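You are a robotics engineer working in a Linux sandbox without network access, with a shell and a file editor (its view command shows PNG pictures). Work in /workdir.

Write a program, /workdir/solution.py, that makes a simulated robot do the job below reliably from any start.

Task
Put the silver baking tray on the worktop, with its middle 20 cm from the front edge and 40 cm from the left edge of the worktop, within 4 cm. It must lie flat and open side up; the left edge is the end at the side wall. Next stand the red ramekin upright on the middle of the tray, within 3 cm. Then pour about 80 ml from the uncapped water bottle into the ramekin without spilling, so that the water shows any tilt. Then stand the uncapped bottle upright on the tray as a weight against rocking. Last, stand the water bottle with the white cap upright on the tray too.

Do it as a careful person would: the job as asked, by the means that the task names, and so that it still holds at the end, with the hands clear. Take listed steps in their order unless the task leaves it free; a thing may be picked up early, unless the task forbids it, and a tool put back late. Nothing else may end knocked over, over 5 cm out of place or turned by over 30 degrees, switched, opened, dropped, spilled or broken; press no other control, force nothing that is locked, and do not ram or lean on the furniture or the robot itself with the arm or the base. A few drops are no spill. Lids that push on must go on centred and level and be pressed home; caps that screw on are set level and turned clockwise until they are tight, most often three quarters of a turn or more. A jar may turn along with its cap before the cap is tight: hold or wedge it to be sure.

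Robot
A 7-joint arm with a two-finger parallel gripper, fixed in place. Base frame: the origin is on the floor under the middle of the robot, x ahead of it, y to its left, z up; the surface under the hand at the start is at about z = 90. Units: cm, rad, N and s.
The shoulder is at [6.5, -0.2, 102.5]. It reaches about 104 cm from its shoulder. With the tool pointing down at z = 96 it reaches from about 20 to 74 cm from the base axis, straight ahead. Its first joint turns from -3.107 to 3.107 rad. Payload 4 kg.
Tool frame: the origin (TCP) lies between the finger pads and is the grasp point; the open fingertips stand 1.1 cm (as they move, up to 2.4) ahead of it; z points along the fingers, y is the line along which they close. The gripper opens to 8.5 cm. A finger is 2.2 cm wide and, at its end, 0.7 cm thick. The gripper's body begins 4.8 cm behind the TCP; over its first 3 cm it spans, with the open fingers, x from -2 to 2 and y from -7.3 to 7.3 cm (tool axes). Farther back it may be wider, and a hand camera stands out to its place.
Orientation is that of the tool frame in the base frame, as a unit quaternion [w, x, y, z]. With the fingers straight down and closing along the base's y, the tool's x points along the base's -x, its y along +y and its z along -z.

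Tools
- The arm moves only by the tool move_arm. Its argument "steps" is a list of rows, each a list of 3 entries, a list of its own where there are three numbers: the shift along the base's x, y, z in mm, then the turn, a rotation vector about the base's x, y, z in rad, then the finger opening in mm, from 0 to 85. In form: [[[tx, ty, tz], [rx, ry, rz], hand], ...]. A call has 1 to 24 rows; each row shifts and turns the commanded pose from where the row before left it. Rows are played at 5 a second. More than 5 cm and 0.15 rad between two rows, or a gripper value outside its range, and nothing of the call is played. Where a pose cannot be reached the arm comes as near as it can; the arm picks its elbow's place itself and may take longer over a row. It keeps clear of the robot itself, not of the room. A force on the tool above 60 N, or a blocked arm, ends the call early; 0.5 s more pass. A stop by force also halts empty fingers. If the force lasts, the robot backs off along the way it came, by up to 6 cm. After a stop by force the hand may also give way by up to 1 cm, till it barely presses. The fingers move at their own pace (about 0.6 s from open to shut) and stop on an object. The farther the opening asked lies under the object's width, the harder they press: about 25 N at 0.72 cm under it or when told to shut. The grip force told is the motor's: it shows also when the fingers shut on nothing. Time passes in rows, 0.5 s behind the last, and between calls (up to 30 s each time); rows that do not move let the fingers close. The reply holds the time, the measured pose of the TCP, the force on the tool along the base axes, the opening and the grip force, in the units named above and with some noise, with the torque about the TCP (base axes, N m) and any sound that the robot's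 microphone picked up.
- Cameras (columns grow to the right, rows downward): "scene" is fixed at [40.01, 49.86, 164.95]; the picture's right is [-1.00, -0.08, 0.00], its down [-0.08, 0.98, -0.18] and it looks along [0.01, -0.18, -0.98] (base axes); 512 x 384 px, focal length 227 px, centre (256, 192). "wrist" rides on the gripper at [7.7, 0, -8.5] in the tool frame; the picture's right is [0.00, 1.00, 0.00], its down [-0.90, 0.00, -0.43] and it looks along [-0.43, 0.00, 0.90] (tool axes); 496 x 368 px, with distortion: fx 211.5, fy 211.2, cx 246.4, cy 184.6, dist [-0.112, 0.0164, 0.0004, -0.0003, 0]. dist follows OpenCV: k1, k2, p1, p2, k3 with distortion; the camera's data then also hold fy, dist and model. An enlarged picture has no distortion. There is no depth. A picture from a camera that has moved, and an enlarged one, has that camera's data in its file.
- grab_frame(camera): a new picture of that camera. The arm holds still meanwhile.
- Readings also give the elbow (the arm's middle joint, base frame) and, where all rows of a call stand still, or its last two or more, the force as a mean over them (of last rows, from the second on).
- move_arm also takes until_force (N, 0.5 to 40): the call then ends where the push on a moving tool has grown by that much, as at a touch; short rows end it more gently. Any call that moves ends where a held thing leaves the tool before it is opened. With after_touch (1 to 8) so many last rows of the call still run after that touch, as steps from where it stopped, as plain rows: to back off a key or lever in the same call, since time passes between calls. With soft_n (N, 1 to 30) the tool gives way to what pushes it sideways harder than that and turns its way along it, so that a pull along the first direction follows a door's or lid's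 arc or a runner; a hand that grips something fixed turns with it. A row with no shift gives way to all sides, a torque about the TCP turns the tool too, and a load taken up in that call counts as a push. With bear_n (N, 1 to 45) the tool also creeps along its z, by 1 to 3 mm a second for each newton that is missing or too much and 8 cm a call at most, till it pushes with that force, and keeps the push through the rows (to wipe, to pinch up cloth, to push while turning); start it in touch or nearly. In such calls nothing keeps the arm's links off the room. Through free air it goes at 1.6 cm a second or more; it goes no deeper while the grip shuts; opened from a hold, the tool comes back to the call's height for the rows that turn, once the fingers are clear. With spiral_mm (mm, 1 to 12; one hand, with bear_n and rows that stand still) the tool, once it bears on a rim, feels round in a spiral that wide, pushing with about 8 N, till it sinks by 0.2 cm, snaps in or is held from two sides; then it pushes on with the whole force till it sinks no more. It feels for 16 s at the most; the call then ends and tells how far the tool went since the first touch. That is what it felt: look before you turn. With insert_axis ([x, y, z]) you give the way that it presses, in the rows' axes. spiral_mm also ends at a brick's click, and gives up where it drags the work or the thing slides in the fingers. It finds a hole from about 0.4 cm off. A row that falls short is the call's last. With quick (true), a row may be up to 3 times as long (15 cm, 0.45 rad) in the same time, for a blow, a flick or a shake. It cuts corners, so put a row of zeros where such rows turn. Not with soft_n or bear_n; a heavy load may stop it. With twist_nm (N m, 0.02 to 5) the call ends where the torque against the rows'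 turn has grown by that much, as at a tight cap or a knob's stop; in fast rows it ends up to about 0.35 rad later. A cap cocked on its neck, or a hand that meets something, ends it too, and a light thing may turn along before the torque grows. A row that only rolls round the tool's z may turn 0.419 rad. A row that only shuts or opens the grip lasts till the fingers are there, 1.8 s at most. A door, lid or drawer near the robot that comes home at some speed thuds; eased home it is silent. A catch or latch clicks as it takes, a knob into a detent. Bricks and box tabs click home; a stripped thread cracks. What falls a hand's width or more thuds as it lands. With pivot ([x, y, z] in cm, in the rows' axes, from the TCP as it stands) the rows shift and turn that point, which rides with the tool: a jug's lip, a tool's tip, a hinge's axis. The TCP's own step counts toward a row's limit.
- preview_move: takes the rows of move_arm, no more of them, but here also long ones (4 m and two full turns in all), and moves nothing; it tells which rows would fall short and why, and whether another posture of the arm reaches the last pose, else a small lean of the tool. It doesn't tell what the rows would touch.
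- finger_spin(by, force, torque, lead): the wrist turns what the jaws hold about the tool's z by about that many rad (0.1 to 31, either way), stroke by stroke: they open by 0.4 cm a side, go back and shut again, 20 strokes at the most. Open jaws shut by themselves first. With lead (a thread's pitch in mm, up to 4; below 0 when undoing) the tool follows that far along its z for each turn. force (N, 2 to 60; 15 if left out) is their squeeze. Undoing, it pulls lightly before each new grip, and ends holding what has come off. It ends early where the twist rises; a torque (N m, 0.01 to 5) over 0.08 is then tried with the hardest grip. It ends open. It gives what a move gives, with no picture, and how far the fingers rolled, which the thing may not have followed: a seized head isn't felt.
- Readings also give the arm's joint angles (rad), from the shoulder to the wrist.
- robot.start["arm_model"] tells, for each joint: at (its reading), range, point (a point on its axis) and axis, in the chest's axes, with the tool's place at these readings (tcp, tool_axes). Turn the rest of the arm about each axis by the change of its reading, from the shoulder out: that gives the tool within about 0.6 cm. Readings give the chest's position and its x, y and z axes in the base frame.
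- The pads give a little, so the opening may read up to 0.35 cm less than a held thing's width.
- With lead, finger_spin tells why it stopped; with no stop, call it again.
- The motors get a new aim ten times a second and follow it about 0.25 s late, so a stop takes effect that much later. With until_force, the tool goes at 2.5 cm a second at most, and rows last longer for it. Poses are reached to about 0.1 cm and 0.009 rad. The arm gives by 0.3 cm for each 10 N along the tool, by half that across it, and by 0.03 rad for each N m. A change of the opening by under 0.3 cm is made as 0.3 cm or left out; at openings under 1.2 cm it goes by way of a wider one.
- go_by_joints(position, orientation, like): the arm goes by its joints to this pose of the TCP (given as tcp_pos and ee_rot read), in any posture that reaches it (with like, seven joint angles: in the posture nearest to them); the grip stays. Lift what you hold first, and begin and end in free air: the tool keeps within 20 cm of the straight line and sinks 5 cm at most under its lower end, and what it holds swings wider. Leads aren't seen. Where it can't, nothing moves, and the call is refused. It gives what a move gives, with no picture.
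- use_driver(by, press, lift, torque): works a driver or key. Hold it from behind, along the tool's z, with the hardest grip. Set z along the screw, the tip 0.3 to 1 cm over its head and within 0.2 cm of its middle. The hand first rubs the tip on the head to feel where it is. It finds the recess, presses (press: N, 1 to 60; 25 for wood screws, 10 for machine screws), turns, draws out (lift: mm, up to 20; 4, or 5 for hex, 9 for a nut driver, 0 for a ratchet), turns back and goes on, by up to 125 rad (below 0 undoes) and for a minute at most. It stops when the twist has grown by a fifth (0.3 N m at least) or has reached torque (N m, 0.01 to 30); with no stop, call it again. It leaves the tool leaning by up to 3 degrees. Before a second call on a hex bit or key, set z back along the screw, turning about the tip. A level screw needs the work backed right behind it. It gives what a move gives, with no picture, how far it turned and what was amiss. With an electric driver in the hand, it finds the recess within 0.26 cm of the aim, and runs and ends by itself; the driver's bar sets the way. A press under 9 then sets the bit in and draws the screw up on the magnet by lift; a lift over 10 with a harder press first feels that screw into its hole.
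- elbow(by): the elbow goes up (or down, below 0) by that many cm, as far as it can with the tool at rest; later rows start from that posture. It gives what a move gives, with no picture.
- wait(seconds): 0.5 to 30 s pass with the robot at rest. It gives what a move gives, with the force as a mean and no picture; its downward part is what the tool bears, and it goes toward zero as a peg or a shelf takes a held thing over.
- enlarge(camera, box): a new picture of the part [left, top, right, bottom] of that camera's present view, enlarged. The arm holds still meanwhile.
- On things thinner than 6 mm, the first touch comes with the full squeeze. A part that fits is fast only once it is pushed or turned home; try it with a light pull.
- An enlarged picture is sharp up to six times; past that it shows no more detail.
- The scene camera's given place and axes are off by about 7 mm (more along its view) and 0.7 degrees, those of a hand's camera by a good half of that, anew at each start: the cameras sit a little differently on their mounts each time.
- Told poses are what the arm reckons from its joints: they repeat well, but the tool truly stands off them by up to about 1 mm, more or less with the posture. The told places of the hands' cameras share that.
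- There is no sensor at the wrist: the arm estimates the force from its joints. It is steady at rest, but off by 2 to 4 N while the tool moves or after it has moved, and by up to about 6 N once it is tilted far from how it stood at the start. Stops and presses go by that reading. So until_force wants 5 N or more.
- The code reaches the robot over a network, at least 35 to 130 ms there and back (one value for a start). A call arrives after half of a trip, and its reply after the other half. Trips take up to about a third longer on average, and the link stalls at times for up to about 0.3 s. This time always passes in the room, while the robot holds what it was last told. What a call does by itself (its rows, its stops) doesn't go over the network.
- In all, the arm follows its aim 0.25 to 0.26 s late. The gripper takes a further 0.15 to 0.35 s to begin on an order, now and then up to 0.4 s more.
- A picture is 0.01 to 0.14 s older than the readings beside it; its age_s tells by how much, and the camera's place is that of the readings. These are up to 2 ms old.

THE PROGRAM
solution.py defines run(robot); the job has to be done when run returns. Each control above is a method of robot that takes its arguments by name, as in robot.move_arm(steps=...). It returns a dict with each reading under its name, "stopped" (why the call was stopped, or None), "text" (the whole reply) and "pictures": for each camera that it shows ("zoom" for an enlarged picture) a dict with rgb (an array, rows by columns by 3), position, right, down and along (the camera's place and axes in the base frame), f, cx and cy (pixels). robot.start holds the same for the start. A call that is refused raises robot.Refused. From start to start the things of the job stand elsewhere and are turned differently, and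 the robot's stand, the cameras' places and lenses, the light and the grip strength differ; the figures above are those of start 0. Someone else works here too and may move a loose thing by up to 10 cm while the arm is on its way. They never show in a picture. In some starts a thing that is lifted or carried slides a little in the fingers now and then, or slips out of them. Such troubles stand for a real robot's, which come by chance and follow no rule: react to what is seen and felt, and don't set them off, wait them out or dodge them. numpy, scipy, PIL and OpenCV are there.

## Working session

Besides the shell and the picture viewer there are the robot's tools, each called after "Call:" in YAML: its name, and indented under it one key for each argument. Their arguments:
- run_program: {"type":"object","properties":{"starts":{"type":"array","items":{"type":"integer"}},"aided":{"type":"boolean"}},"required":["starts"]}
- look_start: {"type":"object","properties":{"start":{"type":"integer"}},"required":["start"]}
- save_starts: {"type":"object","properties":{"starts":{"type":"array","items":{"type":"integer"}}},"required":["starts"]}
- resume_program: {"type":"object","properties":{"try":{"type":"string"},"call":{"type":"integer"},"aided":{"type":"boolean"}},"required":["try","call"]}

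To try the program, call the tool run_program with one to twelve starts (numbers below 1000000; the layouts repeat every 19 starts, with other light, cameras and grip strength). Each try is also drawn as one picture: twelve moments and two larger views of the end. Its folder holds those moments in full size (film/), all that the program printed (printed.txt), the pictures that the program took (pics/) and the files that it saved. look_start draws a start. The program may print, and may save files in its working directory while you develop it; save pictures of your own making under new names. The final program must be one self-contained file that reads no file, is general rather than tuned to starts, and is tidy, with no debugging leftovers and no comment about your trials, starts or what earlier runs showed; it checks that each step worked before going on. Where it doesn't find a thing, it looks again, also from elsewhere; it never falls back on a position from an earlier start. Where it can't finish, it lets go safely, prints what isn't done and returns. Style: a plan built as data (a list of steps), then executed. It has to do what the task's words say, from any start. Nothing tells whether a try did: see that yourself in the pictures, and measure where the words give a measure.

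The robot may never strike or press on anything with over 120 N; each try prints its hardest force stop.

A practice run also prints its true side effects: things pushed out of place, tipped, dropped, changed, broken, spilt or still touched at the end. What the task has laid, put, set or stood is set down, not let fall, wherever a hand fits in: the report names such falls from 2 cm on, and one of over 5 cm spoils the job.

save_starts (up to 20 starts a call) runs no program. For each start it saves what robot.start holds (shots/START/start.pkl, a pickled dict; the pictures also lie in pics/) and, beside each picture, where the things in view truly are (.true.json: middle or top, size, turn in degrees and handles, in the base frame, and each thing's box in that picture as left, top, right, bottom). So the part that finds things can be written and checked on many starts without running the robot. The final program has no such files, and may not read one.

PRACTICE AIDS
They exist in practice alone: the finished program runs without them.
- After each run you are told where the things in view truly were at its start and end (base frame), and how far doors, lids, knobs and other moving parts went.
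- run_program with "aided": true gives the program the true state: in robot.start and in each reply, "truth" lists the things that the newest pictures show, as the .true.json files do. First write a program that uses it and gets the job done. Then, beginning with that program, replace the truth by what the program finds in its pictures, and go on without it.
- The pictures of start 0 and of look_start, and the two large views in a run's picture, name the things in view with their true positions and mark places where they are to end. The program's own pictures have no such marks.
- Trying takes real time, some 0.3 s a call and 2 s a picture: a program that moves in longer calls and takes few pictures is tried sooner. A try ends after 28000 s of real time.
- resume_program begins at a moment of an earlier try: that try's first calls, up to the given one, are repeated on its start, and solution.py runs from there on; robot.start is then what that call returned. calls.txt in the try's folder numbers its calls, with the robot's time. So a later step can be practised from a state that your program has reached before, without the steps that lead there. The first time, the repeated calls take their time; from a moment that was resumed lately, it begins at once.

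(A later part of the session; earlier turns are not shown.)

Call:
run_program:
  starts: [282,283,284,285,286,287,288,289,290,291,292,293]

```text
start 282: the program ran to its end; ended at 256 s after 171 calls; force stops 0; side effects: none; picture: runs/055_start282/film.png
truly, at the start (base frame, cm): baking tray middle [43.1, 43.2, 90.9], turned -45.0 degrees; worktop end top [24.7, 50.2, 90.0], turned -45.0 degrees; ramekin middle [28.7, 14.7, 92.3], turned -132.0 degrees; baking sheet top [43.1, 43.2, 90.4], turned -45.0 degrees; water bottle middle [46.9, 4.8, 99.6], turned 145.0 degrees; water bottle middle [55.6, -0.9, 99.6], turned -146.0 degrees; bottle cap middle [55.6, -0.9, 108.9], turned -146.0 degrees
truly, at the end (base frame, cm): baking tray middle [20.4, 46.1, 90.9], turned -45.0 degrees; worktop end top [24.7, 50.2, 90.0], turned -45.0 degrees; ramekin middle [20.5, 45.9, 92.7], turned -132.0 degrees; baking sheet top [20.4, 46.1, 90.4], turned -45.0 degrees; water bottle middle [32.9, 41.9, 100.0], turned -171.0 degrees; water bottle middle [24.7, 33.2, 100.0], turned -85.0 degrees; bottle cap middle [58.7, -9.2, 90.7], turned -45.0 degrees
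truly, parts that move: dial turns from 0 (shut) to 355 (open) degrees: 0 at the start, 0 to 0 on the way, 0 at the end; top tool unit drawer slides from 0 (shut) to 475 (open) mm: 0 at the start, 0 to 0 on the way, 0 at the end; microwave timer dial turns from 0 (shut) to 300 (open) degrees: 0 at the start, 0 to 0 on the way, 0 at the end; second tool unit drawer slides from 0 (shut) to 475 (open) mm: 0 at the start, 0 to 0 on the way, 0 at the end
The ramekin holds about 79 ml

start 283: the program ran to its end; ended at 310 s after 191 calls; force stops 0; side effects: none; picture: runs/055_start283/film.png
truly, at the start (base frame, cm): baking tray middle [50.2, 43.1, 90.9], turned -45.0 degrees; worktop end top [31.8, 50.2, 90.0], turned -45.0 degrees; ramekin middle [42.0, 18.2, 92.3], turned -150.0 degrees; baking sheet top [50.2, 43.1, 90.4], turned -45.0 degrees; water bottle middle [46.0, 4.7, 99.6], turned -112.0 degrees; water bottle middle [59.1, 14.1, 99.6], turned 10.0 degrees; bottle cap middle [59.1, 14.1, 108.9], turned 10.0 degrees
truly, at the end (base frame, cm): baking tray middle [27.5, 45.8, 90.9], turned -45.0 degrees; worktop end top [31.8, 50.2, 90.0], turned -45.0 degrees; ramekin middle [27.1, 45.8, 92.7], turned -151.0 degrees; baking sheet top [27.5, 45.8, 90.4], turned -45.0 degrees; water bottle middle [39.5, 41.7, 100.0], turned -80.0 degrees; water bottle middle [31.5, 33.1, 100.0], turned 55.0 degrees; bottle cap middle [65.8, -9.2, 90.7], turned -45.0 degrees
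truly, parts that move: dial turns from 0 (shut) to 355 (open) degrees: 0 at the start, 0 to 0 on the way, 0 at the end; top tool unit drawer slides from 0 (shut) to 475 (open) mm: 0 at the start, 0 to 0 on the way, 0 at the end; microwave timer dial turns from 0 (shut) to 300 (open) degrees: 0 at the start, 0 to 0 on the way, 0 at the end
Could not yet pour 80 ml into the ramekin: the uncapped bottle has slid far in the fingers
The ramekin holds about 76 ml

start 284: the program ran to its end; ended at 268 s after 176 calls; force stops 0; side effects: none; picture: runs/055_start284/film.png
truly, at the start (base frame, cm): baking tray middle [46.7, 46.7, 90.9], turned -45.0 degrees; worktop end top [28.3, 53.7, 90.0], turned -45.0 degrees; ramekin middle [34.2, 19.8, 92.3], turned 101.0 degrees; baking sheet top [46.7, 46.7, 90.4], turned -45.0 degrees; water bottle middle [48.6, 17.3, 99.6], turned -23.0 degrees; water bottle middle [64.1, 4.9, 99.6], turned -134.0 degrees
truly, at the end (base frame, cm): baking tray middle [23.9, 49.8, 90.9], turned -45.0 degrees; worktop end top [28.3, 53.7, 90.0], turned -45.0 degrees; ramekin middle [24.0, 49.5, 92.7], turned 101.0 degrees; baking sheet top [23.9, 49.8, 90.4], turned -45.0 degrees; water bottle middle [36.2, 45.7, 100.0], turned 9.0 degrees; water bottle middle [28.1, 36.9, 100.0], turned -82.0 degrees; bottle cap middle [62.2, -5.7, 90.7], turned -45.0 degrees
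truly, parts that move: dial turns from 0 (shut) to 355 (open) degrees: 0 at the start, 0 to 0 on the way, 0 at the end; microwave timer dial turns from 0 (shut) to 300 (open) degrees: 0 at the start, 0 to 0 on the way, 0 at the end; microwave power dial turns from 0 (shut) to 180 (open) degrees: 180 at the start, 180 to 180 on the way, 180 at the end; top tool unit drawer slides from 0 (shut) to 475 (open) mm: 0 at the start, 0 to 0 on the way, 0 at the end
The ramekin holds about 80 ml

start 285: the program ran to its end; ended at 331 s after 206 calls; force stops 0; side effects: none; picture: runs/055_start285/film.png
truly, at the start (base frame, cm): baking tray middle [46.6, 53.8, 90.9], turned -45.0 degrees; worktop end top [28.3, 60.8, 90.0], turned -45.0 degrees; ramekin middle [39.4, 33.2, 92.3], turned -135.0 degrees; baking sheet top [46.6, 53.8, 90.4], turned -45.0 degrees; water bottle middle [49.5, 9.5, 99.6], turned 172.0 degrees; water bottle middle [64.8, 12.0, 99.6], turned 117.0 degrees; bottle cap middle [64.8, 12.0, 108.9], turned 117.0 degrees; bottle cap middle [62.2, 1.4, 90.7], turned -45.0 degrees
truly, at the end (base frame, cm): baking tray middle [24.1, 56.4, 90.9], turned -45.0 degrees; worktop end top [28.3, 60.8, 90.0], turned -45.0 degrees; ramekin middle [23.8, 56.1, 92.7], turned -140.0 degrees; baking sheet top [24.1, 56.4, 90.4], turned -45.0 degrees; water bottle middle [36.2, 52.1, 100.0], turned -149.0 degrees; water bottle middle [28.3, 43.2, 100.0], turned 168.0 degrees; bottle cap middle [62.2, 1.4, 90.7], turned -45.0 degrees
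truly, parts that move: dial turns from 0 (shut) to 355 (open) degrees: 0 at the start, 0 to 0 on the way, 0 at the end; top tool unit drawer slides from 0 (shut) to 475 (open) mm: 0 at the start, 0 to 0 on the way, 0 at the end; microwave timer dial turns from 0 (shut) to 300 (open) degrees: 0 at the start, 0 to 0 on the way, 0 at the end
The ramekin holds about 78 ml
Could not yet stand the capped bottle on the tray: the capped bottle has slid far in the fingers

start 286: the program ran to its end; ended at 273 s after 169 calls; force stops 0; side effects: none; picture: runs/055_start286/film.png
truly, at the start (base frame, cm): baking tray middle [49.7, 46.2, 90.9], turned 135.0 degrees; worktop end top [28.3, 53.8, 90.0], turned -45.0 degrees; ramekin middle [36.3, 18.1, 92.3], turned -132.0 degrees; baking sheet top [49.7, 46.2, 90.4], turned 135.0 degrees; water bottle middle [47.6, 12.3, 99.6], turned 137.0 degrees; water bottle middle [60.4, 7.4, 99.6], turned 64.0 degrees; dial middle [-4.3, 63.6, 94.8], turned to 0.0 degrees (shut 0.0, open 355.0); kitchen timer middle [-4.3, 63.6, 91.7], turned -30.0 degrees
truly, at the end (base frame, cm): baking tray middle [24.3, 49.5, 90.9], turned 135.0 degrees; ramekin middle [24.5, 48.8, 92.7], turned -130.0 degrees; water bottle middle [36.8, 45.2, 100.0], turned 163.0 degrees; water bottle middle [28.7, 36.5, 100.0], turned 116.0 degrees; bottle cap middle [62.2, -5.6, 90.7], turned -45.0 degrees
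truly, parts that move: dial turns from 0 (shut) to 355 (open) degrees: 0 at the start, 0 to 0 on the way, 0 at the end; right tin cupboard door turns from 0 (shut) to 85 (open) degrees: 0 at the start, 0 to 0 on the way, 0 at the end; spray bottle trigger turns from 0 (shut) to 20 (open) degrees: -0 at the start, -0 to -0 on the way, -0 at the end; top tool unit drawer slides from 0 (shut) to 475 (open) mm: 0 at the start, 0 to 0 on the way, 0 at the end; microwave timer dial turns from 0 (shut) to 300 (open) degrees: 0 at the start, 0 to 0 on the way, 0 at the end; second tool unit drawer slides from 0 (shut) to 475 (open) mm: 0 at the start, 0 to 0 on the way, 0 at the end
The ramekin holds about 78 ml

start 287: the program ran to its end; ended at 261 s after 176 calls; force stops 0; side effects: none; picture: runs/055_start287/film.png
truly, at the start (base frame, cm): baking tray middle [43.1, 43.2, 90.9], turned -45.0 degrees; worktop end top [24.7, 50.2, 90.0], turned -45.0 degrees; ramekin middle [39.3, 16.7, 92.3], turned 148.0 degrees; baking sheet top [43.1, 43.2, 90.4], turned -45.0 degrees; water bottle middle [43.2, 4.3, 99.6], turned -115.0 degrees; water bottle middle [56.2, 5.7, 99.6], turned 23.0 degrees; bottle cap middle [56.2, 5.7, 108.9], turned 23.0 degrees
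truly, at the end (base frame, cm): baking tray middle [20.5, 45.9, 90.9], turned -45.0 degrees; worktop end top [24.7, 50.2, 90.0], turned -45.0 degrees; ramekin middle [20.2, 45.7, 92.7], turned 147.0 degrees; baking sheet top [20.5, 45.9, 90.4], turned -45.0 degrees; water bottle middle [32.7, 41.8, 100.0], turned -74.0 degrees; water bottle middle [24.5, 32.8, 100.0], turned 79.0 degrees; bottle cap middle [58.7, -9.2, 90.7], turned -45.0 degrees
truly, parts that move: dial turns from 0 (shut) to 355 (open) degrees: 0 at the start, 0 to 0 on the way, 0 at the end; spray bottle trigger turns from 0 (shut) to 20 (open) degrees: -0 at the start, -0 to -0 on the way, -0 at the end; top tool unit drawer slides from 0 (shut) to 475 (open) mm: 0 at the start, 0 to 0 on the way, 0 at the end
The ramekin holds about 80 ml

start 288: the program ran to its end; ended at 260 s after 166 calls; force stops 0; side effects: none; picture: runs/055_start288/film.png
truly, at the start (base frame, cm): baking tray middle [47.9, 48.2, 90.9], turned 134.0 degrees; worktop end top [28.3, 53.8, 90.0], turned -45.0 degrees; ramekin middle [36.3, 18.7, 92.3], turned 39.0 degrees; baking sheet top [47.9, 48.2, 90.4], turned 134.0 degrees; water bottle middle [46.7, 14.2, 99.6], turned -45.0 degrees; water bottle middle [53.7, 18.7, 99.6], turned -42.0 degrees; bottle cap middle [53.7, 18.7, 108.9], turned -42.0 degrees; bottle cap middle [62.2, -5.6, 90.7], turned -45.0 degrees
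truly, at the end (base frame, cm): baking tray middle [24.0, 49.5, 90.9], turned 135.0 degrees; worktop end top [28.3, 53.8, 90.0], turned -45.0 degrees; ramekin middle [24.0, 49.3, 92.7], turned 37.0 degrees; baking sheet top [24.0, 49.5, 90.4], turned 135.0 degrees; water bottle middle [36.2, 45.4, 100.0], turned -16.0 degrees; water bottle middle [28.1, 36.4, 100.0], turned -1.0 degrees; bottle cap middle [62.2, -5.6, 90.7], turned -45.0 degrees
truly, parts that move: dial turns from 0 (shut) to 355 (open) degrees: 0 at the start, 0 to 0 on the way, 0 at the end; top tool unit drawer slides from 0 (shut) to 475 (open) mm: 0 at the start, 0 to 0 on the way, 0 at the end; microwave timer dial turns from 0 (shut) to 300 (open) degrees: 0 at the start, 0 to 0 on the way, 0 at the end
The ramekin holds about 83 ml

start 289: the program ran to its end; ended at 246 s after 170 calls; force stops 0; side effects: none; picture: runs/055_start289/film.png
truly, at the start (base frame, cm): baking tray middle [50.2, 50.2, 90.9], turned -45.0 degrees; worktop end top [31.8, 57.3, 90.0], turned -45.0 degrees; ramekin middle [41.7, 25.9, 92.3], turned -79.0 degrees; baking sheet top [50.2, 50.2, 90.4], turned -45.0 degrees; water bottle middle [51.2, 15.3, 99.6], turned 170.0 degrees; water bottle middle [63.9, 18.3, 99.6], turned 14.0 degrees; bottle cap middle [63.9, 18.3, 108.9], turned 14.0 degrees; bottle cap middle [65.8, -2.1, 90.7], turned -45.0 degrees
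truly, at the end (base frame, cm): baking tray middle [27.6, 53.0, 90.9], turned -45.0 degrees; worktop end top [31.8, 57.3, 90.0], turned -45.0 degrees; ramekin middle [27.8, 52.9, 92.7], turned -80.0 degrees; baking sheet top [27.6, 53.0, 90.4], turned -45.0 degrees; water bottle middle [40.0, 48.6, 100.0], turned -165.0 degrees; water bottle middle [32.0, 40.2, 100.0], turned 51.0 degrees; bottle cap middle [65.8, -2.1, 90.7], turned -45.0 degrees
truly, parts that move: dial turns from 0 (shut) to 355 (open) degrees: 0 at the start, 0 to 0 on the way, 0 at the end; top tool unit drawer slides from 0 (shut) to 475 (open) mm: 0 at the start, 0 to 0 on the way, 0 at the end; microwave timer dial turns from 0 (shut) to 300 (open) degrees: 0 at the start, 0 to 0 on the way, 0 at the end
The ramekin holds about 88 ml

start 290: the program ran to its end; ended at 256 s after 174 calls; force stops 0; side effects: none; picture: runs/055_start290/film.png
truly, at the start (base frame, cm): baking tray middle [46.6, 53.8, 90.9], turned -45.0 degrees; worktop end top [28.3, 60.8, 90.0], turned -45.0 degrees; ramekin middle [35.1, 26.8, 92.3], turned 4.0 degrees; baking sheet top [46.6, 53.8, 90.4], turned -45.0 degrees; water bottle middle [48.6, 13.2, 99.6], turned -125.0 degrees; water bottle middle [69.5, 14.0, 99.6], turned -53.0 degrees; bottle cap middle [69.5, 14.0, 108.9], turned -53.0 degrees; bottle cap middle [62.2, 1.4, 90.7], turned -45.0 degrees
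truly, at the end (base frame, cm): baking tray middle [24.3, 56.4, 90.9], turned -45.0 degrees; worktop end top [28.3, 60.8, 90.0], turned -45.0 degrees; ramekin middle [24.5, 56.0, 92.7], turned 8.0 degrees; baking sheet top [24.3, 56.4, 90.4], turned -45.0 degrees; water bottle middle [36.8, 52.1, 100.0], turned -86.0 degrees; water bottle middle [28.7, 43.3, 100.0], turned -11.0 degrees; bottle cap middle [62.2, 1.4, 90.7], turned -45.0 degrees
truly, parts that move: dial turns from 0 (shut) to 355 (open) degrees: 0 at the start, 0 to 0 on the way, 0 at the end; top tool unit drawer slides from 0 (shut) to 475 (open) mm: 0 at the start, 0 to 0 on the way, 0 at the end; microwave timer dial turns from 0 (shut) to 300 (open) degrees: 0 at the start, 0 to 0 on the way, 0 at the end
The ramekin holds about 77 ml

start 291: the program ran to its end; ended at 293 s after 180 calls; force stops 0; side effects: none; picture: runs/055_start291/film.png
truly, at the start (base frame, cm): baking tray middle [46.7, 46.7, 90.9], turned -45.0 degrees; worktop end top [28.3, 53.8, 90.0], turned -45.0 degrees; ramekin middle [38.1, 25.4, 92.3], turned 130.0 degrees; baking sheet top [46.7, 46.7, 90.4], turned -45.0 degrees; water bottle middle [45.1, 7.9, 99.6], turned 110.0 degrees; water bottle middle [61.3, 4.1, 99.6], turned 144.0 degrees; bottle cap middle [61.3, 4.1, 108.9], turned 144.0 degrees; bottle cap middle [62.2, -5.6, 90.7], turned -45.0 degrees
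truly, at the end (base frame, cm): baking tray middle [23.9, 49.3, 90.9], turned -44.0 degrees; worktop end top [28.3, 53.8, 90.0], turned -45.0 degrees; ramekin middle [23.5, 49.2, 92.7], turned 129.0 degrees; baking sheet top [23.9, 49.3, 90.4], turned -44.0 degrees; water bottle middle [36.0, 45.2, 100.0], turned 144.0 degrees; water bottle middle [28.1, 36.3, 100.0], turned -160.0 degrees; bottle cap middle [62.2, -5.6, 90.7], turned -45.0 degrees
truly, parts that move: dial turns from 0 (shut) to 355 (open) degrees: 0 at the start, 0 to 0 on the way, 0 at the end; top tool unit drawer slides from 0 (shut) to 475 (open) mm: 0 at the start, 0 to 0 on the way, 0 at the end; microwave timer dial turns from 0 (shut) to 300 (open) degrees: 0 at the start, 0 to 0 on the way, 0 at the end; second tool unit drawer slides from 0 (shut) to 475 (open) mm: 0 at the start, 0 to 0 on the way, 0 at the end
Could not yet stand the ramekin on the middle of the tray: the ramekin is no longer where it was
The ramekin holds about 78 ml

start 292: the program ran to its end; ended at 354 s after 218 calls; force stops 0; side effects: none; picture: runs/055_start292/film.png
truly, at the start (base frame, cm): baking tray middle [50.2, 50.2, 90.9], turned -45.0 degrees; worktop end top [31.8, 57.3, 90.0], turned -45.0 degrees; ramekin middle [41.1, 19.4, 92.3], turned 119.0 degrees; baking sheet top [50.2, 50.2, 90.4], turned -45.0 degrees; water bottle middle [50.2, 8.2, 99.6], turned -9.0 degrees; water bottle middle [67.1, 11.1, 99.6], turned -3.0 degrees; dial middle [-0.7, 67.2, 94.8], turned to 0.0 degrees (shut 0.0, open 355.0); kitchen timer middle [-0.7, 67.2, 91.7], turned -30.0 degrees
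truly, at the end (base frame, cm): baking tray middle [27.9, 52.8, 90.9], turned -45.0 degrees; worktop end top [31.8, 57.3, 90.0], turned -45.0 degrees; ramekin middle [27.7, 52.4, 92.7], turned 117.0 degrees; baking sheet top [27.9, 52.8, 90.4], turned -45.0 degrees; water bottle middle [40.2, 48.4, 100.0], turned 25.0 degrees; water bottle middle [31.9, 39.6, 100.0], turned 34.0 degrees; bottle cap middle [65.8, -2.1, 90.7], turned -45.0 degrees
truly, parts that move: dial turns from 0 (shut) to 355 (open) degrees: 0 at the start, 0 to 0 on the way, 0 at the end; top tool unit drawer slides from 0 (shut) to 475 (open) mm: 0 at the start, 0 to 0 on the way, 0 at the end; microwave timer dial turns from 0 (shut) to 300 (open) degrees: 0 at the start, 0 to 0 on the way, 0 at the end
The ramekin holds about 86 ml
Could not yet stand the capped bottle on the tray: the capped bottle has slid far in the fingers

start 293: the program ran to its end; ended at 298 s after 184 calls; force stops 0; side effects: none; picture: runs/055_start293/film.png
truly, at the start (base frame, cm): baking tray middle [46.7, 39.6, 90.9], turned -45.0 degrees; worktop end top [28.3, 46.7, 90.0], turned -45.0 degrees; ramekin middle [34.1, 10.1, 92.3], turned -19.0 degrees; baking sheet top [46.7, 39.6, 90.4], turned -45.0 degrees; water bottle middle [48.2, 2.8, 99.6], turned 119.0 degrees; water bottle middle [67.4, 0.4, 99.6], turned 97.0 degrees; bottle cap middle [67.4, 0.4, 108.9], turned 97.0 degrees; bottle cap middle [62.2, -12.7, 90.7], turned -45.0 degrees
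truly, at the end (base frame, cm): baking tray middle [24.0, 42.4, 90.9], turned -45.0 degrees; worktop end top [28.3, 46.7, 90.0], turned -45.0 degrees; ramekin middle [24.1, 42.0, 92.7], turned -19.0 degrees; baking sheet top [24.0, 42.4, 90.4], turned -45.0 degrees; water bottle middle [36.6, 38.3, 100.0], turned 160.0 degrees; water bottle middle [28.3, 29.6, 100.0], turned 149.0 degrees; bottle cap middle [62.2, -12.7, 90.7], turned -45.0 degrees
truly, parts that move: dial turns from 0 (shut) to 355 (open) degrees: 0 at the start, 0 to 0 on the way, 0 at the end; top tool unit drawer slides from 0 (shut) to 475 (open) mm: 0 at the start, 0 to 0 on the way, 0 at the end; microwave timer dial turns from 0 (shut) to 300 (open) degrees: 0 at the start, 0 to 0 on the way, 0 at the end
Could not yet stand the ramekin on the middle of the tray: the ramekin is no longer where it was
The ramekin holds about 82 ml
```

```bash
cd /workdir; cp solution.py dev/solution_final_1230.py; python3 dev/endv.py 4 055; cat dev/endv.py
```

```text
import glob,cv2,numpy as np,sys,json
# the tray in the last view from above of each run
ims=[]
for r in sys.argv[2:]:
  for d in sorted(glob.glob('/workdir/runs/%s*'%r)):
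    f=sorted(glob.glob(d+'/pics/*wrist.png'))
    best=None
    for p in f[::-1][:4]:
        j=json.load(open(p[:-4]+'.json'))
        if j['along'][2]<-.9: best=p; break
    im=cv2.imread(best); h,w=im.shape[:2]
    hsv=im.astype(int); red=(hsv[...,2]>2*hsv[...,1]+10)&(hsv[...,2]>50); red[:, :40]=0; red[:60]=0
    y,x=np.median(np.argwhere(red),0).astype(int)
    c=cv2.getRectSubPix(im,(180,150),(float(x+35),float(y+5)))
    c=cv2.resize(c,None,fx=2.2,fy=2.2,interpolation=cv2.INTER_CUBIC); cv2.putText(c,d.split('/')[-1],(4,18),0,.6,(0,255,255),2); ims.append(c)
c=int(sys.argv[1])
while len(ims)%c: ims.append(ims[0]*0)
cv2.imwrite('/tmp/a.png',np.vstack([np.hstack(ims[i:i+c]) for i in range(0,len(ims),c)]))
```

View /tmp/a.png

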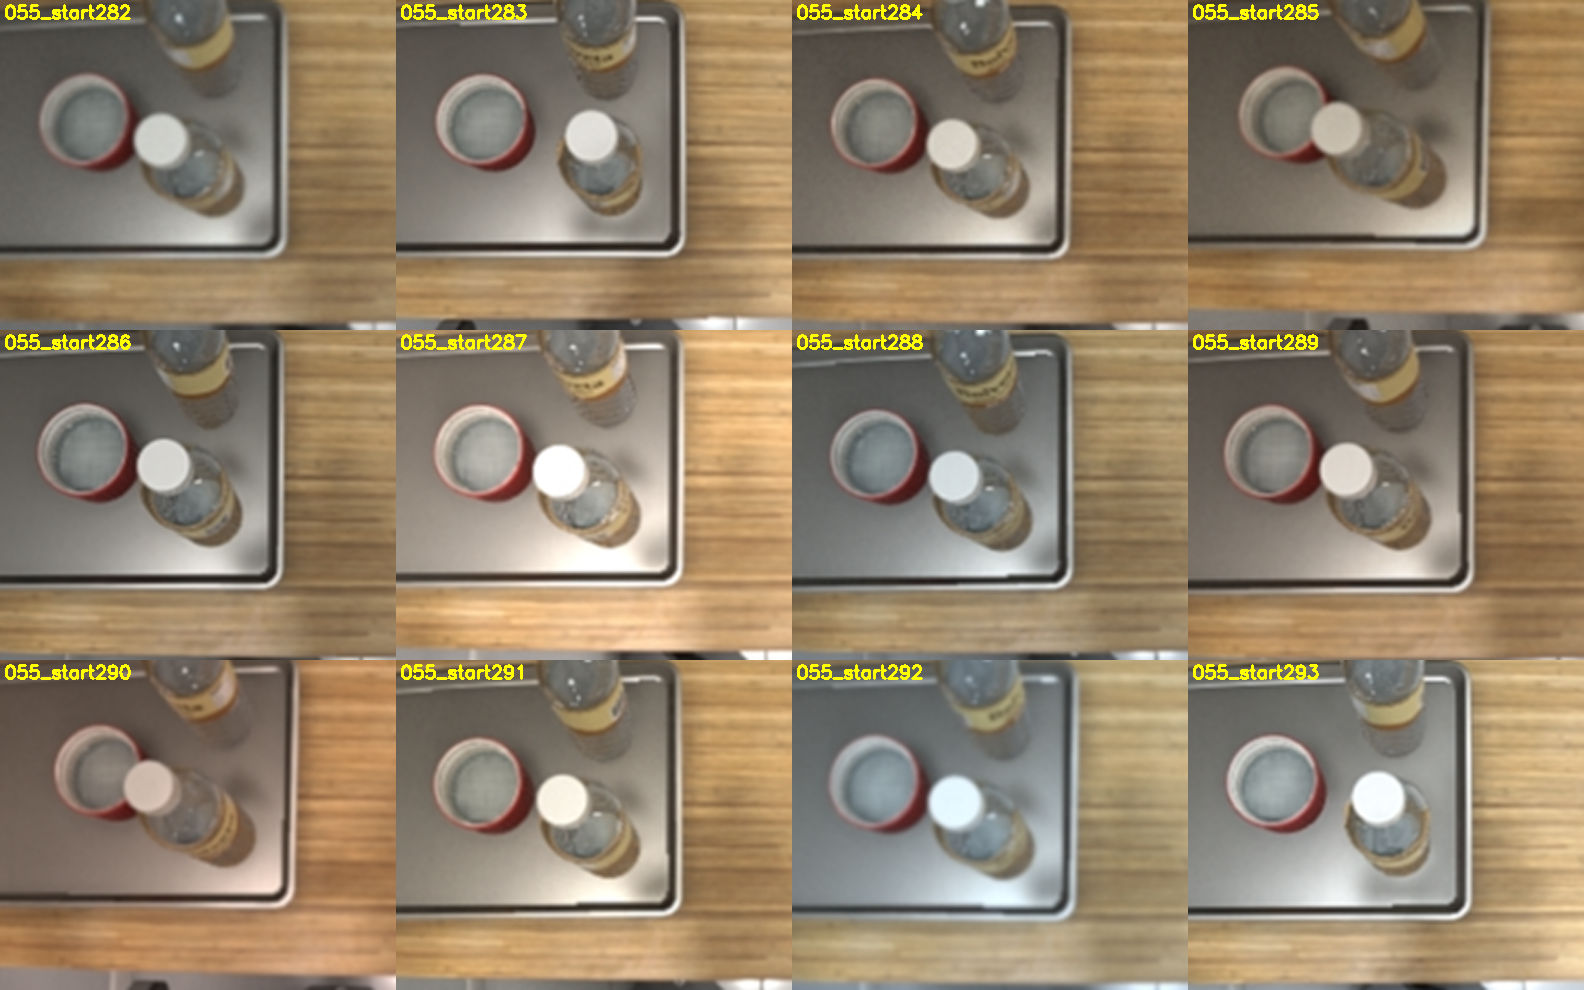

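Call:
run_program:
  starts: [294,295,296,297,298,299,300,301,302,303,304,305]

```text
start 294: the program ran to its end; ended at 258 s after 174 calls; force stops 0; side effects: none; picture: runs/056_start294/film.png
truly, at the start (base frame, cm): baking tray middle [46.7, 46.7, 90.9], turned -45.0 degrees; worktop end top [28.3, 53.8, 90.0], turned -45.0 degrees; ramekin middle [34.3, 22.1, 92.3], turned -103.0 degrees; baking sheet top [46.7, 46.7, 90.4], turned -45.0 degrees; water bottle middle [48.9, 7.1, 99.6], turned -180.0 degrees; water bottle middle [67.6, 3.3, 99.6], turned 178.0 degrees; bottle cap middle [67.6, 3.3, 108.9], turned 178.0 degrees
truly, at the end (base frame, cm): baking tray middle [24.2, 49.4, 90.9], turned -45.0 degrees; worktop end top [28.3, 53.8, 90.0], turned -45.0 degrees; ramekin middle [24.0, 49.2, 92.7], turned -106.0 degrees; baking sheet top [24.2, 49.4, 90.4], turned -45.0 degrees; water bottle middle [36.6, 45.2, 100.0], turned -137.0 degrees; water bottle middle [28.5, 36.3, 100.0], turned -125.0 degrees; bottle cap middle [62.2, -5.6, 90.7], turned -45.0 degrees
truly, parts that move: dial turns from 0 (shut) to 355 (open) degrees: 0 at the start, 0 to 0 on the way, 0 at the end; top tool unit drawer slides from 0 (shut) to 475 (open) mm: 0 at the start, 0 to 0 on the way, 0 at the end; microwave timer dial turns from 0 (shut) to 300 (open) degrees: 0 at the start, 0 to 0 on the way, 0 at the end
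The ramekin holds about 86 ml

start 295: the program ran to its end; ended at 378 s after 240 calls; force stops 0; side effects: none; picture: runs/056_start295/film.png
truly, at the start (base frame, cm): baking tray middle [54.4, 43.7, 90.9], turned -44.0 degrees; worktop end top [31.8, 50.2, 90.0], turned -45.0 degrees; ramekin middle [41.9, 17.4, 92.3], turned -130.0 degrees; baking sheet top [54.4, 43.7, 90.4], turned -44.0 degrees; water bottle middle [53.0, 10.1, 99.6], turned 41.0 degrees; water bottle middle [62.9, 4.2, 99.6], turned -154.0 degrees; bottle cap middle [62.9, 4.2, 108.9], turned -154.0 degrees; bottle cap middle [65.8, -9.2, 90.7], turned -45.0 degrees
truly, at the end (base frame, cm): baking tray middle [28.5, 45.2, 90.9], turned -45.0 degrees; worktop end top [31.8, 50.2, 90.0], turned -45.0 degrees; ramekin middle [28.6, 44.7, 92.7], turned -129.0 degrees; baking sheet top [28.5, 45.2, 90.4], turned -45.0 degrees; water bottle middle [40.9, 41.0, 100.0], turned 73.0 degrees; water bottle middle [32.8, 32.2, 100.0], turned -105.0 degrees; bottle cap middle [65.8, -9.2, 90.7], turned -45.0 degrees
truly, parts that move: dial turns from 0 (shut) to 355 (open) degrees: 0 at the start, 0 to 0 on the way, 0 at the end; top tool unit drawer slides from 0 (shut) to 475 (open) mm: 0 at the start, 0 to 0 on the way, 0 at the end; microwave timer dial turns from 0 (shut) to 300 (open) degrees: 0 at the start, 0 to 0 on the way, 0 at the end; microwave power dial turns from 0 (shut) to 180 (open) degrees: 180 at the start, 180 to 180 on the way, 180 at the end
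The ramekin holds about 84 ml
Could not yet stand the capped bottle on the tray: the capped bottle has slid far in the fingers
Could not yet stand the capped bottle on the tray: the capped bottle has slid far in the fingers

start 296: the program ran to its end; ended at 290 s after 177 calls; force stops 0; side effects: none; picture: runs/056_start296/film.png
truly, at the start (base frame, cm): baking tray middle [50.2, 43.2, 90.9], turned -45.0 degrees; worktop end top [31.8, 50.2, 90.0], turned -45.0 degrees; ramekin middle [38.0, 19.9, 92.3], turned 146.0 degrees; baking sheet top [50.2, 43.2, 90.4], turned -45.0 degrees; water bottle middle [46.0, 9.5, 99.6], turned 20.0 degrees; water bottle middle [59.9, 4.5, 99.6], turned 62.0 degrees; bottle cap middle [59.9, 4.5, 108.9], turned 62.0 degrees; bottle cap middle [65.8, -9.2, 90.7], turned -45.0 degrees
truly, at the end (base frame, cm): baking tray middle [27.4, 46.2, 90.9], turned -45.0 degrees; worktop end top [31.8, 50.2, 90.0], turned -45.0 degrees; ramekin middle [27.3, 45.9, 92.7], turned 140.0 degrees; baking sheet top [27.4, 46.2, 90.4], turned -45.0 degrees; water bottle middle [39.8, 42.0, 100.0], turned 48.0 degrees; water bottle middle [31.8, 33.2, 100.0], turned 110.0 degrees; bottle cap middle [65.8, -9.2, 90.7], turned -45.0 degrees
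truly, parts that move: dial turns from 0 (shut) to 355 (open) degrees: 0 at the start, 0 to 0 on the way, 0 at the end; top tool unit drawer slides from 0 (shut) to 475 (open) mm: 0 at the start, 0 to 0 on the way, 0 at the end; microwave timer dial turns from 0 (shut) to 300 (open) degrees: 0 at the start, 0 to 0 on the way, 0 at the end; second tool unit drawer slides from 0 (shut) to 475 (open) mm: 0 at the start, 0 to 0 on the way, 0 at the end
Could not yet stand the ramekin on the middle of the tray: the ramekin is no longer where it was
The ramekin holds about 76 ml

start 297: the program ran to its end; ended at 270 s after 170 calls; force stops 0; side effects: none; picture: runs/056_start297/film.png
truly, at the start (base frame, cm): baking tray middle [49.8, 48.9, 90.9], turned 136.0 degrees; worktop end top [28.3, 53.8, 90.0], turned -45.0 degrees; ramekin middle [40.4, 22.1, 92.3], turned -133.0 degrees; baking sheet top [49.8, 48.9, 90.4], turned 136.0 degrees; water bottle middle [46.9, 11.4, 99.6], turned -117.0 degrees; water bottle middle [58.8, 9.3, 99.6], turned -175.0 degrees; bottle cap middle [58.8, 9.3, 108.9], turned -175.0 degrees; bottle cap middle [62.2, -5.6, 90.7], turned -45.0 degrees
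truly, at the end (base frame, cm): baking tray middle [24.1, 49.5, 90.9], turned 135.0 degrees; worktop end top [28.3, 53.8, 90.0], turned -45.0 degrees; ramekin middle [24.1, 49.4, 92.7], turned -131.0 degrees; baking sheet top [24.1, 49.5, 90.4], turned 135.0 degrees; water bottle middle [36.5, 45.3, 100.0], turned -86.0 degrees; water bottle middle [28.4, 36.5, 100.0], turned -124.0 degrees; bottle cap middle [62.2, -5.6, 90.7], turned -45.0 degrees
truly, parts that move: dial turns from 0 (shut) to 355 (open) degrees: 0 at the start, 0 to 0 on the way, 0 at the end; top tool unit drawer slides from 0 (shut) to 475 (open) mm: 0 at the start, 0 to 0 on the way, 0 at the end; microwave timer dial turns from 0 (shut) to 300 (open) degrees: 0 at the start, 0 to 0 on the way, 0 at the end; microwave power dial turns from 0 (shut) to 180 (open) degrees: 180 at the start, 180 to 180 on the way, 180 at the end
The ramekin holds about 80 ml

start 298: the program ran to its end; ended at 247 s after 162 calls; force stops 0; side effects: none; picture: runs/056_start298/film.png
truly, at the start (base frame, cm): baking tray middle [36.8, 51.3, 90.9], turned -46.0 degrees; worktop end top [24.7, 57.3, 90.0], turned -45.0 degrees; ramekin middle [33.2, 26.2, 92.3], turned -45.0 degrees; baking sheet top [36.8, 51.3, 90.4], turned -46.0 degrees; water bottle middle [46.5, 20.2, 99.6], turned 101.0 degrees; water bottle middle [60.9, 12.7, 99.6], turned -123.0 degrees; bottle cap middle [60.9, 12.7, 108.9], turned -123.0 degrees; bottle cap middle [58.7, -2.1, 90.7], turned -45.0 degrees
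truly, at the end (base frame, cm): baking tray middle [20.7, 52.8, 90.9], turned -45.0 degrees; worktop end top [24.7, 57.3, 90.0], turned -45.0 degrees; ramekin middle [20.7, 52.5, 92.7], turned -45.0 degrees; baking sheet top [20.7, 52.8, 90.4], turned -45.0 degrees; water bottle middle [33.1, 48.6, 100.0], turned 126.0 degrees; water bottle middle [25.2, 39.7, 100.0], turned -69.0 degrees; bottle cap middle [58.7, -2.1, 90.7], turned -45.0 degrees
truly, parts that move: dial turns from 0 (shut) to 355 (open) degrees: 0 at the start, 0 to 0 on the way, 0 at the end; microwave timer dial turns from 0 (shut) to 300 (open) degrees: 0 at the start, 0 to 0 on the way, 0 at the end; top tool unit drawer slides from 0 (shut) to 475 (open) mm: 0 at the start, 0 to 0 on the way, 0 at the end
The ramekin holds about 78 ml

start 299: the program ran to its end; ended at 271 s after 165 calls; force stops 0; side effects: none; picture: runs/056_start299/film.png
truly, at the start (base frame, cm): baking tray middle [50.2, 50.2, 90.9], turned -45.0 degrees; worktop end top [31.8, 57.3, 90.0], turned -45.0 degrees; ramekin middle [38.9, 23.8, 92.3], turned 14.0 degrees; baking sheet top [50.2, 50.2, 90.4], turned -45.0 degrees; water bottle middle [46.8, 16.0, 99.6], turned 126.0 degrees; water bottle middle [61.8, 21.1, 99.6], turned -45.0 degrees; bottle cap middle [61.8, 21.1, 108.9], turned -45.0 degrees; bottle cap middle [65.8, -2.1, 90.7], turned -45.0 degrees
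truly, at the end (base frame, cm): baking tray middle [27.6, 53.1, 90.9], turned -45.0 degrees; worktop end top [31.8, 57.3, 90.0], turned -45.0 degrees; ramekin middle [27.7, 52.9, 92.7], turned 18.0 degrees; baking sheet top [27.6, 53.1, 90.4], turned -45.0 degrees; water bottle middle [39.9, 49.0, 100.0], turned 152.0 degrees; water bottle middle [31.9, 40.0, 100.0], turned -12.0 degrees; bottle cap middle [65.8, -2.1, 90.7], turned -45.0 degrees
truly, parts that move: dial turns from 0 (shut) to 355 (open) degrees: 0 at the start, 0 to 0 on the way, 0 at the end; top tool unit drawer slides from 0 (shut) to 475 (open) mm: 0 at the start, 0 to 0 on the way, 0 at the end; microwave timer dial turns from 0 (shut) to 300 (open) degrees: 0 at the start, 0 to 0 on the way, 0 at the end
The ramekin holds about 78 ml

start 300: the program ran to its end; ended at 275 s after 181 calls; force stops 0; side effects: none; picture: runs/056_start300/film.png
truly, at the start (base frame, cm): baking tray middle [44.5, 50.1, 90.9], turned -45.0 degrees; worktop end top [28.3, 53.8, 90.0], turned -45.0 degrees; ramekin middle [34.1, 20.9, 92.3], turned 173.0 degrees; baking sheet top [44.5, 50.1, 90.4], turned -45.0 degrees; water bottle middle [47.4, 7.7, 99.6], turned 60.0 degrees; water bottle middle [62.6, 8.6, 99.6], turned 97.0 degrees; bottle cap middle [62.6, 8.6, 108.9], turned 97.0 degrees; bottle cap middle [62.2, -5.6, 90.7], turned -45.0 degrees
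truly, at the end (base frame, cm): baking tray middle [24.3, 49.5, 90.9], turned -45.0 degrees; ramekin middle [24.2, 49.2, 92.7], turned 172.0 degrees; water bottle middle [36.6, 45.2, 100.0], turned 95.0 degrees; water bottle middle [28.5, 36.6, 100.0], turned 147.0 degrees; bottle cap middle [62.2, -5.6, 90.7], turned -45.0 degrees
truly, parts that move: dial turns from 0 (shut) to 355 (open) degrees: 0 at the start, 0 to 0 on the way, 0 at the end; right tin cupboard door turns from 0 (shut) to 85 (open) degrees: 0 at the start, 0 to 0 on the way, 0 at the end; top tool unit drawer slides from 0 (shut) to 475 (open) mm: 0 at the start, 0 to 0 on the way, 0 at the end; microwave timer dial turns from 0 (shut) to 300 (open) degrees: 0 at the start, 0 to 0 on the way, 0 at the end; second tool unit drawer slides from 0 (shut) to 475 (open) mm: 0 at the start, 0 to 0 on the way, 0 at the end
The ramekin holds about 78 ml

start 301: the program ran to its end; ended at 266 s after 171 calls; force stops 0; side effects: none; picture: runs/056_start301/film.png
truly, at the start (base frame, cm): baking tray middle [43.1, 43.2, 90.9], turned -45.0 degrees; worktop end top [24.7, 50.2, 90.0], turned -45.0 degrees; ramekin middle [28.7, 14.7, 92.3], turned -132.0 degrees; baking sheet top [43.1, 43.2, 90.4], turned -45.0 degrees; water bottle middle [46.9, 4.8, 99.6], turned 145.0 degrees; water bottle middle [55.6, -0.9, 99.6], turned -146.0 degrees; dial middle [-7.8, 60.1, 94.8], turned to 0.0 degrees (shut 0.0, open 355.0); kitchen timer middle [-7.8, 60.1, 91.7], turned -30.0 degrees
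truly, at the end (base frame, cm): baking tray middle [20.5, 46.0, 90.9], turned -45.0 degrees; worktop end top [24.7, 50.2, 90.0], turned -45.0 degrees; ramekin middle [20.5, 46.0, 92.7], turned -132.0 degrees; baking sheet top [20.5, 46.0, 90.4], turned -45.0 degrees; water bottle middle [32.9, 41.7, 100.0], turned -170.0 degrees; water bottle middle [24.7, 32.9, 100.0], turned -86.0 degrees; bottle cap middle [58.7, -9.2, 90.7], turned -45.0 degrees
truly, parts that move: dial turns from 0 (shut) to 355 (open) degrees: 0 at the start, 0 to 0 on the way, 0 at the end; spray bottle trigger turns from 0 (shut) to 20 (open) degrees: -0 at the start, -0 to -0 on the way, -0 at the end; top tool unit drawer slides from 0 (shut) to 475 (open) mm: 0 at the start, 0 to 0 on the way, 0 at the end; microwave timer dial turns from 0 (shut) to 300 (open) degrees: 0 at the start, 0 to 0 on the way, 0 at the end; second tool unit drawer slides from 0 (shut) to 475 (open) mm: 0 at the start, 0 to 0 on the way, 0 at the end
The ramekin holds about 79 ml

start 302: the program ran to its end; ended at 262 s after 160 calls; force stops 0; side effects: none; picture: runs/056_start302/film.png
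truly, at the start (base frame, cm): baking tray middle [50.2, 43.1, 90.9], turned -45.0 degrees; worktop end top [31.8, 50.2, 90.0], turned -45.0 degrees; ramekin middle [42.0, 18.2, 92.3], turned -150.0 degrees; baking sheet top [50.2, 43.1, 90.4], turned -45.0 degrees; water bottle middle [46.0, 4.7, 99.6], turned -112.0 degrees; water bottle middle [59.1, 14.1, 99.6], turned 10.0 degrees; bottle cap middle [59.1, 14.1, 108.9], turned 10.0 degrees
truly, at the end (base frame, cm): baking tray middle [27.4, 46.1, 90.9], turned -45.0 degrees; worktop end top [31.8, 50.2, 90.0], turned -45.0 degrees; ramekin middle [27.3, 45.9, 92.7], turned -152.0 degrees; baking sheet top [27.4, 46.1, 90.4], turned -45.0 degrees; water bottle middle [39.5, 42.3, 100.0], turned -80.0 degrees; water bottle middle [31.6, 33.5, 100.0], turned 49.0 degrees; bottle cap middle [65.8, -9.2, 90.7], turned -45.0 degrees
truly, parts that move: dial turns from 0 (shut) to 355 (open) degrees: 0 at the start, 0 to 0 on the way, 0 at the end; top tool unit drawer slides from 0 (shut) to 475 (open) mm: 0 at the start, 0 to 0 on the way, 0 at the end
The ramekin holds about 76 ml

start 303: the program ran to its end; ended at 259 s after 170 calls; force stops 0; side effects: none; picture: runs/056_start303/film.png
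truly, at the start (base frame, cm): baking tray middle [46.7, 46.7, 90.9], turned -45.0 degrees; worktop end top [28.3, 53.8, 90.0], turned -45.0 degrees; ramekin middle [34.2, 19.8, 92.3], turned 101.0 degrees; baking sheet top [46.7, 46.7, 90.4], turned -45.0 degrees; water bottle middle [48.6, 17.3, 99.6], turned -23.0 degrees; water bottle middle [64.1, 5.0, 99.6], turned -134.0 degrees; dial middle [-4.3, 63.6, 94.8], turned to 0.0 degrees (shut 0.0, open 355.0); kitchen timer middle [-4.3, 63.6, 91.7], turned -30.0 degrees
truly, at the end (base frame, cm): baking tray middle [24.1, 49.3, 90.9], turned -44.0 degrees; worktop end top [28.3, 53.8, 90.0], turned -45.0 degrees; ramekin middle [24.0, 48.9, 92.7], turned 101.0 degrees; baking sheet top [24.1, 49.3, 90.4], turned -44.0 degrees; water bottle middle [36.6, 45.2, 100.0], turned 2.0 degrees; water bottle middle [28.5, 36.3, 100.0], turned -80.0 degrees; bottle cap middle [62.2, -5.6, 90.7], turned -45.0 degrees
truly, parts that move: dial turns from 0 (shut) to 355 (open) degrees: 0 at the start, 0 to 0 on the way, 0 at the end; microwave timer dial turns from 0 (shut) to 300 (open) degrees: 0 at the start, 0 to 0 on the way, 0 at the end; microwave power dial turns from 0 (shut) to 180 (open) degrees: 180 at the start, 180 to 180 on the way, 180 at the end; top tool unit drawer slides from 0 (shut) to 475 (open) mm: 0 at the start, 0 to 0 on the way, 0 at the end
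The ramekin holds about 74 ml

start 304: the program ran to its end; ended at 305 s after 200 calls; force stops 0; side effects: none; picture: runs/056_start304/film.png
truly, at the start (base frame, cm): baking tray middle [46.6, 53.8, 90.9], turned -45.0 degrees; worktop end top [28.3, 60.8, 90.0], turned -45.0 degrees; ramekin middle [39.4, 33.2, 92.3], turned -135.0 degrees; baking sheet top [46.6, 53.8, 90.4], turned -45.0 degrees; water bottle middle [49.5, 9.5, 99.6], turned 172.0 degrees; water bottle middle [64.8, 12.0, 99.6], turned 117.0 degrees; bottle cap middle [64.8, 12.0, 108.9], turned 117.0 degrees; bottle cap middle [62.2, 1.4, 90.7], turned -45.0 degrees
truly, at the end (base frame, cm): baking tray middle [24.2, 56.4, 90.9], turned -45.0 degrees; worktop end top [28.3, 60.8, 90.0], turned -45.0 degrees; ramekin middle [24.2, 56.1, 92.7], turned -134.0 degrees; baking sheet top [24.2, 56.4, 90.4], turned -45.0 degrees; water bottle middle [36.4, 52.0, 100.0], turned -149.0 degrees; water bottle middle [28.3, 43.3, 100.0], turned 166.0 degrees; bottle cap middle [62.2, 1.4, 90.7], turned -45.0 degrees
truly, parts that move: top tool unit drawer slides from 0 (shut) to 475 (open) mm: 0 at the start, 0 to 0 on the way, 0 at the end; dial turns from 0 (shut) to 355 (open) degrees: 0 at the start, 0 to 0 on the way, 0 at the end; microwave timer dial turns from 0 (shut) to 300 (open) degrees: 0 at the start, 0 to 0 on the way, 0 at the end
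Could not yet pour 80 ml into the ramekin: the uncapped bottle has slid far in the fingers
The ramekin holds about 83 ml

start 305: the program ran to its end; ended at 295 s after 180 calls; force stops 0; side effects: none; picture: runs/056_start305/film.png
truly, at the start (base frame, cm): baking tray middle [49.7, 46.2, 90.9], turned 135.0 degrees; worktop end top [28.3, 53.8, 90.0], turned -45.0 degrees; ramekin middle [36.3, 18.1, 92.3], turned -132.0 degrees; baking sheet top [49.7, 46.2, 90.4], turned 135.0 degrees; water bottle middle [47.6, 12.3, 99.6], turned 137.0 degrees; water bottle middle [60.4, 7.4, 99.6], turned 64.0 degrees; bottle cap middle [60.4, 7.4, 108.9], turned 64.0 degrees
truly, at the end (base frame, cm): baking tray middle [23.6, 49.6, 90.9], turned 136.0 degrees; worktop end top [28.3, 53.8, 90.0], turned -45.0 degrees; ramekin middle [23.6, 49.0, 92.7], turned -129.0 degrees; baking sheet top [23.6, 49.6, 90.4], turned 136.0 degrees; water bottle middle [35.8, 45.4, 100.0], turned 166.0 degrees; water bottle middle [28.0, 36.6, 100.0], turned 116.0 degrees; bottle cap middle [62.2, -5.6, 90.7], turned -45.0 degrees
truly, parts that move: dial turns from 0 (shut) to 355 (open) degrees: 0 at the start, 0 to 0 on the way, 0 at the end; top tool unit drawer slides from 0 (shut) to 475 (open) mm: 0 at the start, 0 to 0 on the way, 0 at the end; microwave timer dial turns from 0 (shut) to 300 (open) degrees: 0 at the start, 0 to 0 on the way, 0 at the end
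Could not yet stand the ramekin on the middle of the tray: the ramekin is no longer where it was
The ramekin holds about 81 ml
```

```bash
cd /workdir; cmp solution.py dev/solution_final_1230.py && echo "solution.py unchanged since the 24 tries"; python3 dev/endv.py 4 056; ls runs/056_start295; grep -H "" runs/05[56]_*/printed.txt | grep -v holds
python3 - <<'E'
import numpy as np
# start: worktop end, tray end, ramekin end (true places as reported)
D={282:(24.7,50.2,20.4,46.1,20.5,45.9),283:(31.8,50.2,27.5,45.8,27.1,45.8),284:(28.3,53.7,23.9,49.8,24.0,49.5),285:(28.3,60.8,24.1,56.4,23.8,56.1),
286:(28.3,53.8,24.3,49.5,24.5,48.8),287:(24.7,50.2,20.5,45.9,20.2,45.7),288:(28.3,53.8,24.0,49.5,24.0,49.3),289:(31.8,57.3,27.6,53.0,27.8,52.9),
290:(28.3,60.8,24.3,56.4,24.5,56.0),291:(28.3,53.8,23.9,49.3,23.5,49.2),292:(31.8,57.3,27.9,52.8,27.7,52.4),293:(28.3,46.7,24.0,42.4,24.1,42.0),
294:(28.3,53.8,24.2,49.4,24.0,49.2),295:(31.8,50.2,28.5,45.2,28.6,44.7),296:(31.8,50.2,27.4,46.2,27.3,45.9),297:(28.3,53.8,24.1,49.5,24.1,49.4),
298:(24.7,57.3,20.7,52.8,20.7,52.5),299:(31.8,57.3,27.6,53.1,27.7,52.9),300:(28.3,53.8,24.3,49.5,24.2,49.2),301:(24.7,50.2,20.5,46.0,20.5,46.0),
302:(31.8,50.2,27.4,46.1,27.3,45.9),303:(28.3,53.8,24.1,49.3,24.0,48.9),304:(28.3,60.8,24.2,56.4,24.2,56.1),305:(28.3,53.8,23.6,49.6,23.6,49.0)}
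a=np.array(list(D.values()))
t=np.linalg.norm(a[:,2:4]-(a[:,:2]-4.24),axis=1); r=np.linalg.norm(a[:,4:]-a[:,2:4],axis=1)
print('tray off max %.2f  ramekin off max %.2f'%(t.max(),r.max()))
E
grep -h holds runs/05[56]_*/printed.txt | awk '{print $5}' | sort -n | tr '\n' ' '
```

```text
solution.py unchanged since the 24 tries
calls.txt
film
film.png
pics
printed.txt
solution.py
runs/055_start283/printed.txt:Could not yet pour 80 ml into the ramekin: the uncapped bottle has slid far in the fingers
runs/055_start285/printed.txt:Could not yet stand the capped bottle on the tray: the capped bottle has slid far in the fingers
runs/055_start291/printed.txt:Could not yet stand the ramekin on the middle of the tray: the ramekin is no longer where it was
runs/055_start292/printed.txt:Could not yet stand the capped bottle on the tray: the capped bottle has slid far in the fingers
runs/055_start293/printed.txt:Could not yet stand the ramekin on the middle of the tray: the ramekin is no longer where it was
runs/056_start295/printed.txt:Could not yet stand the capped bottle on the tray: the capped bottle has slid far in the fingers
runs/056_start295/printed.txt:Could not yet stand the capped bottle on the tray: the capped bottle has slid far in the fingers
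runs/056_start296/printed.txt:Could not yet stand the ramekin on the middle of the tray: the ramekin is no longer where it was
runs/056_start304/printed.txt:Could not yet pour 80 ml into the ramekin: the uncapped bottle has slid far in the fingers
runs/056_start305/printed.txt:Could not yet stand the ramekin on the middle of the tray: the ramekin is no longer where it was
tray off max 1.21  ramekin off max 0.73
74 76 76 76 77 78 78 78 78 78 78 79 79 80 80 80 81 82 83 83 84 86 86 88 
```

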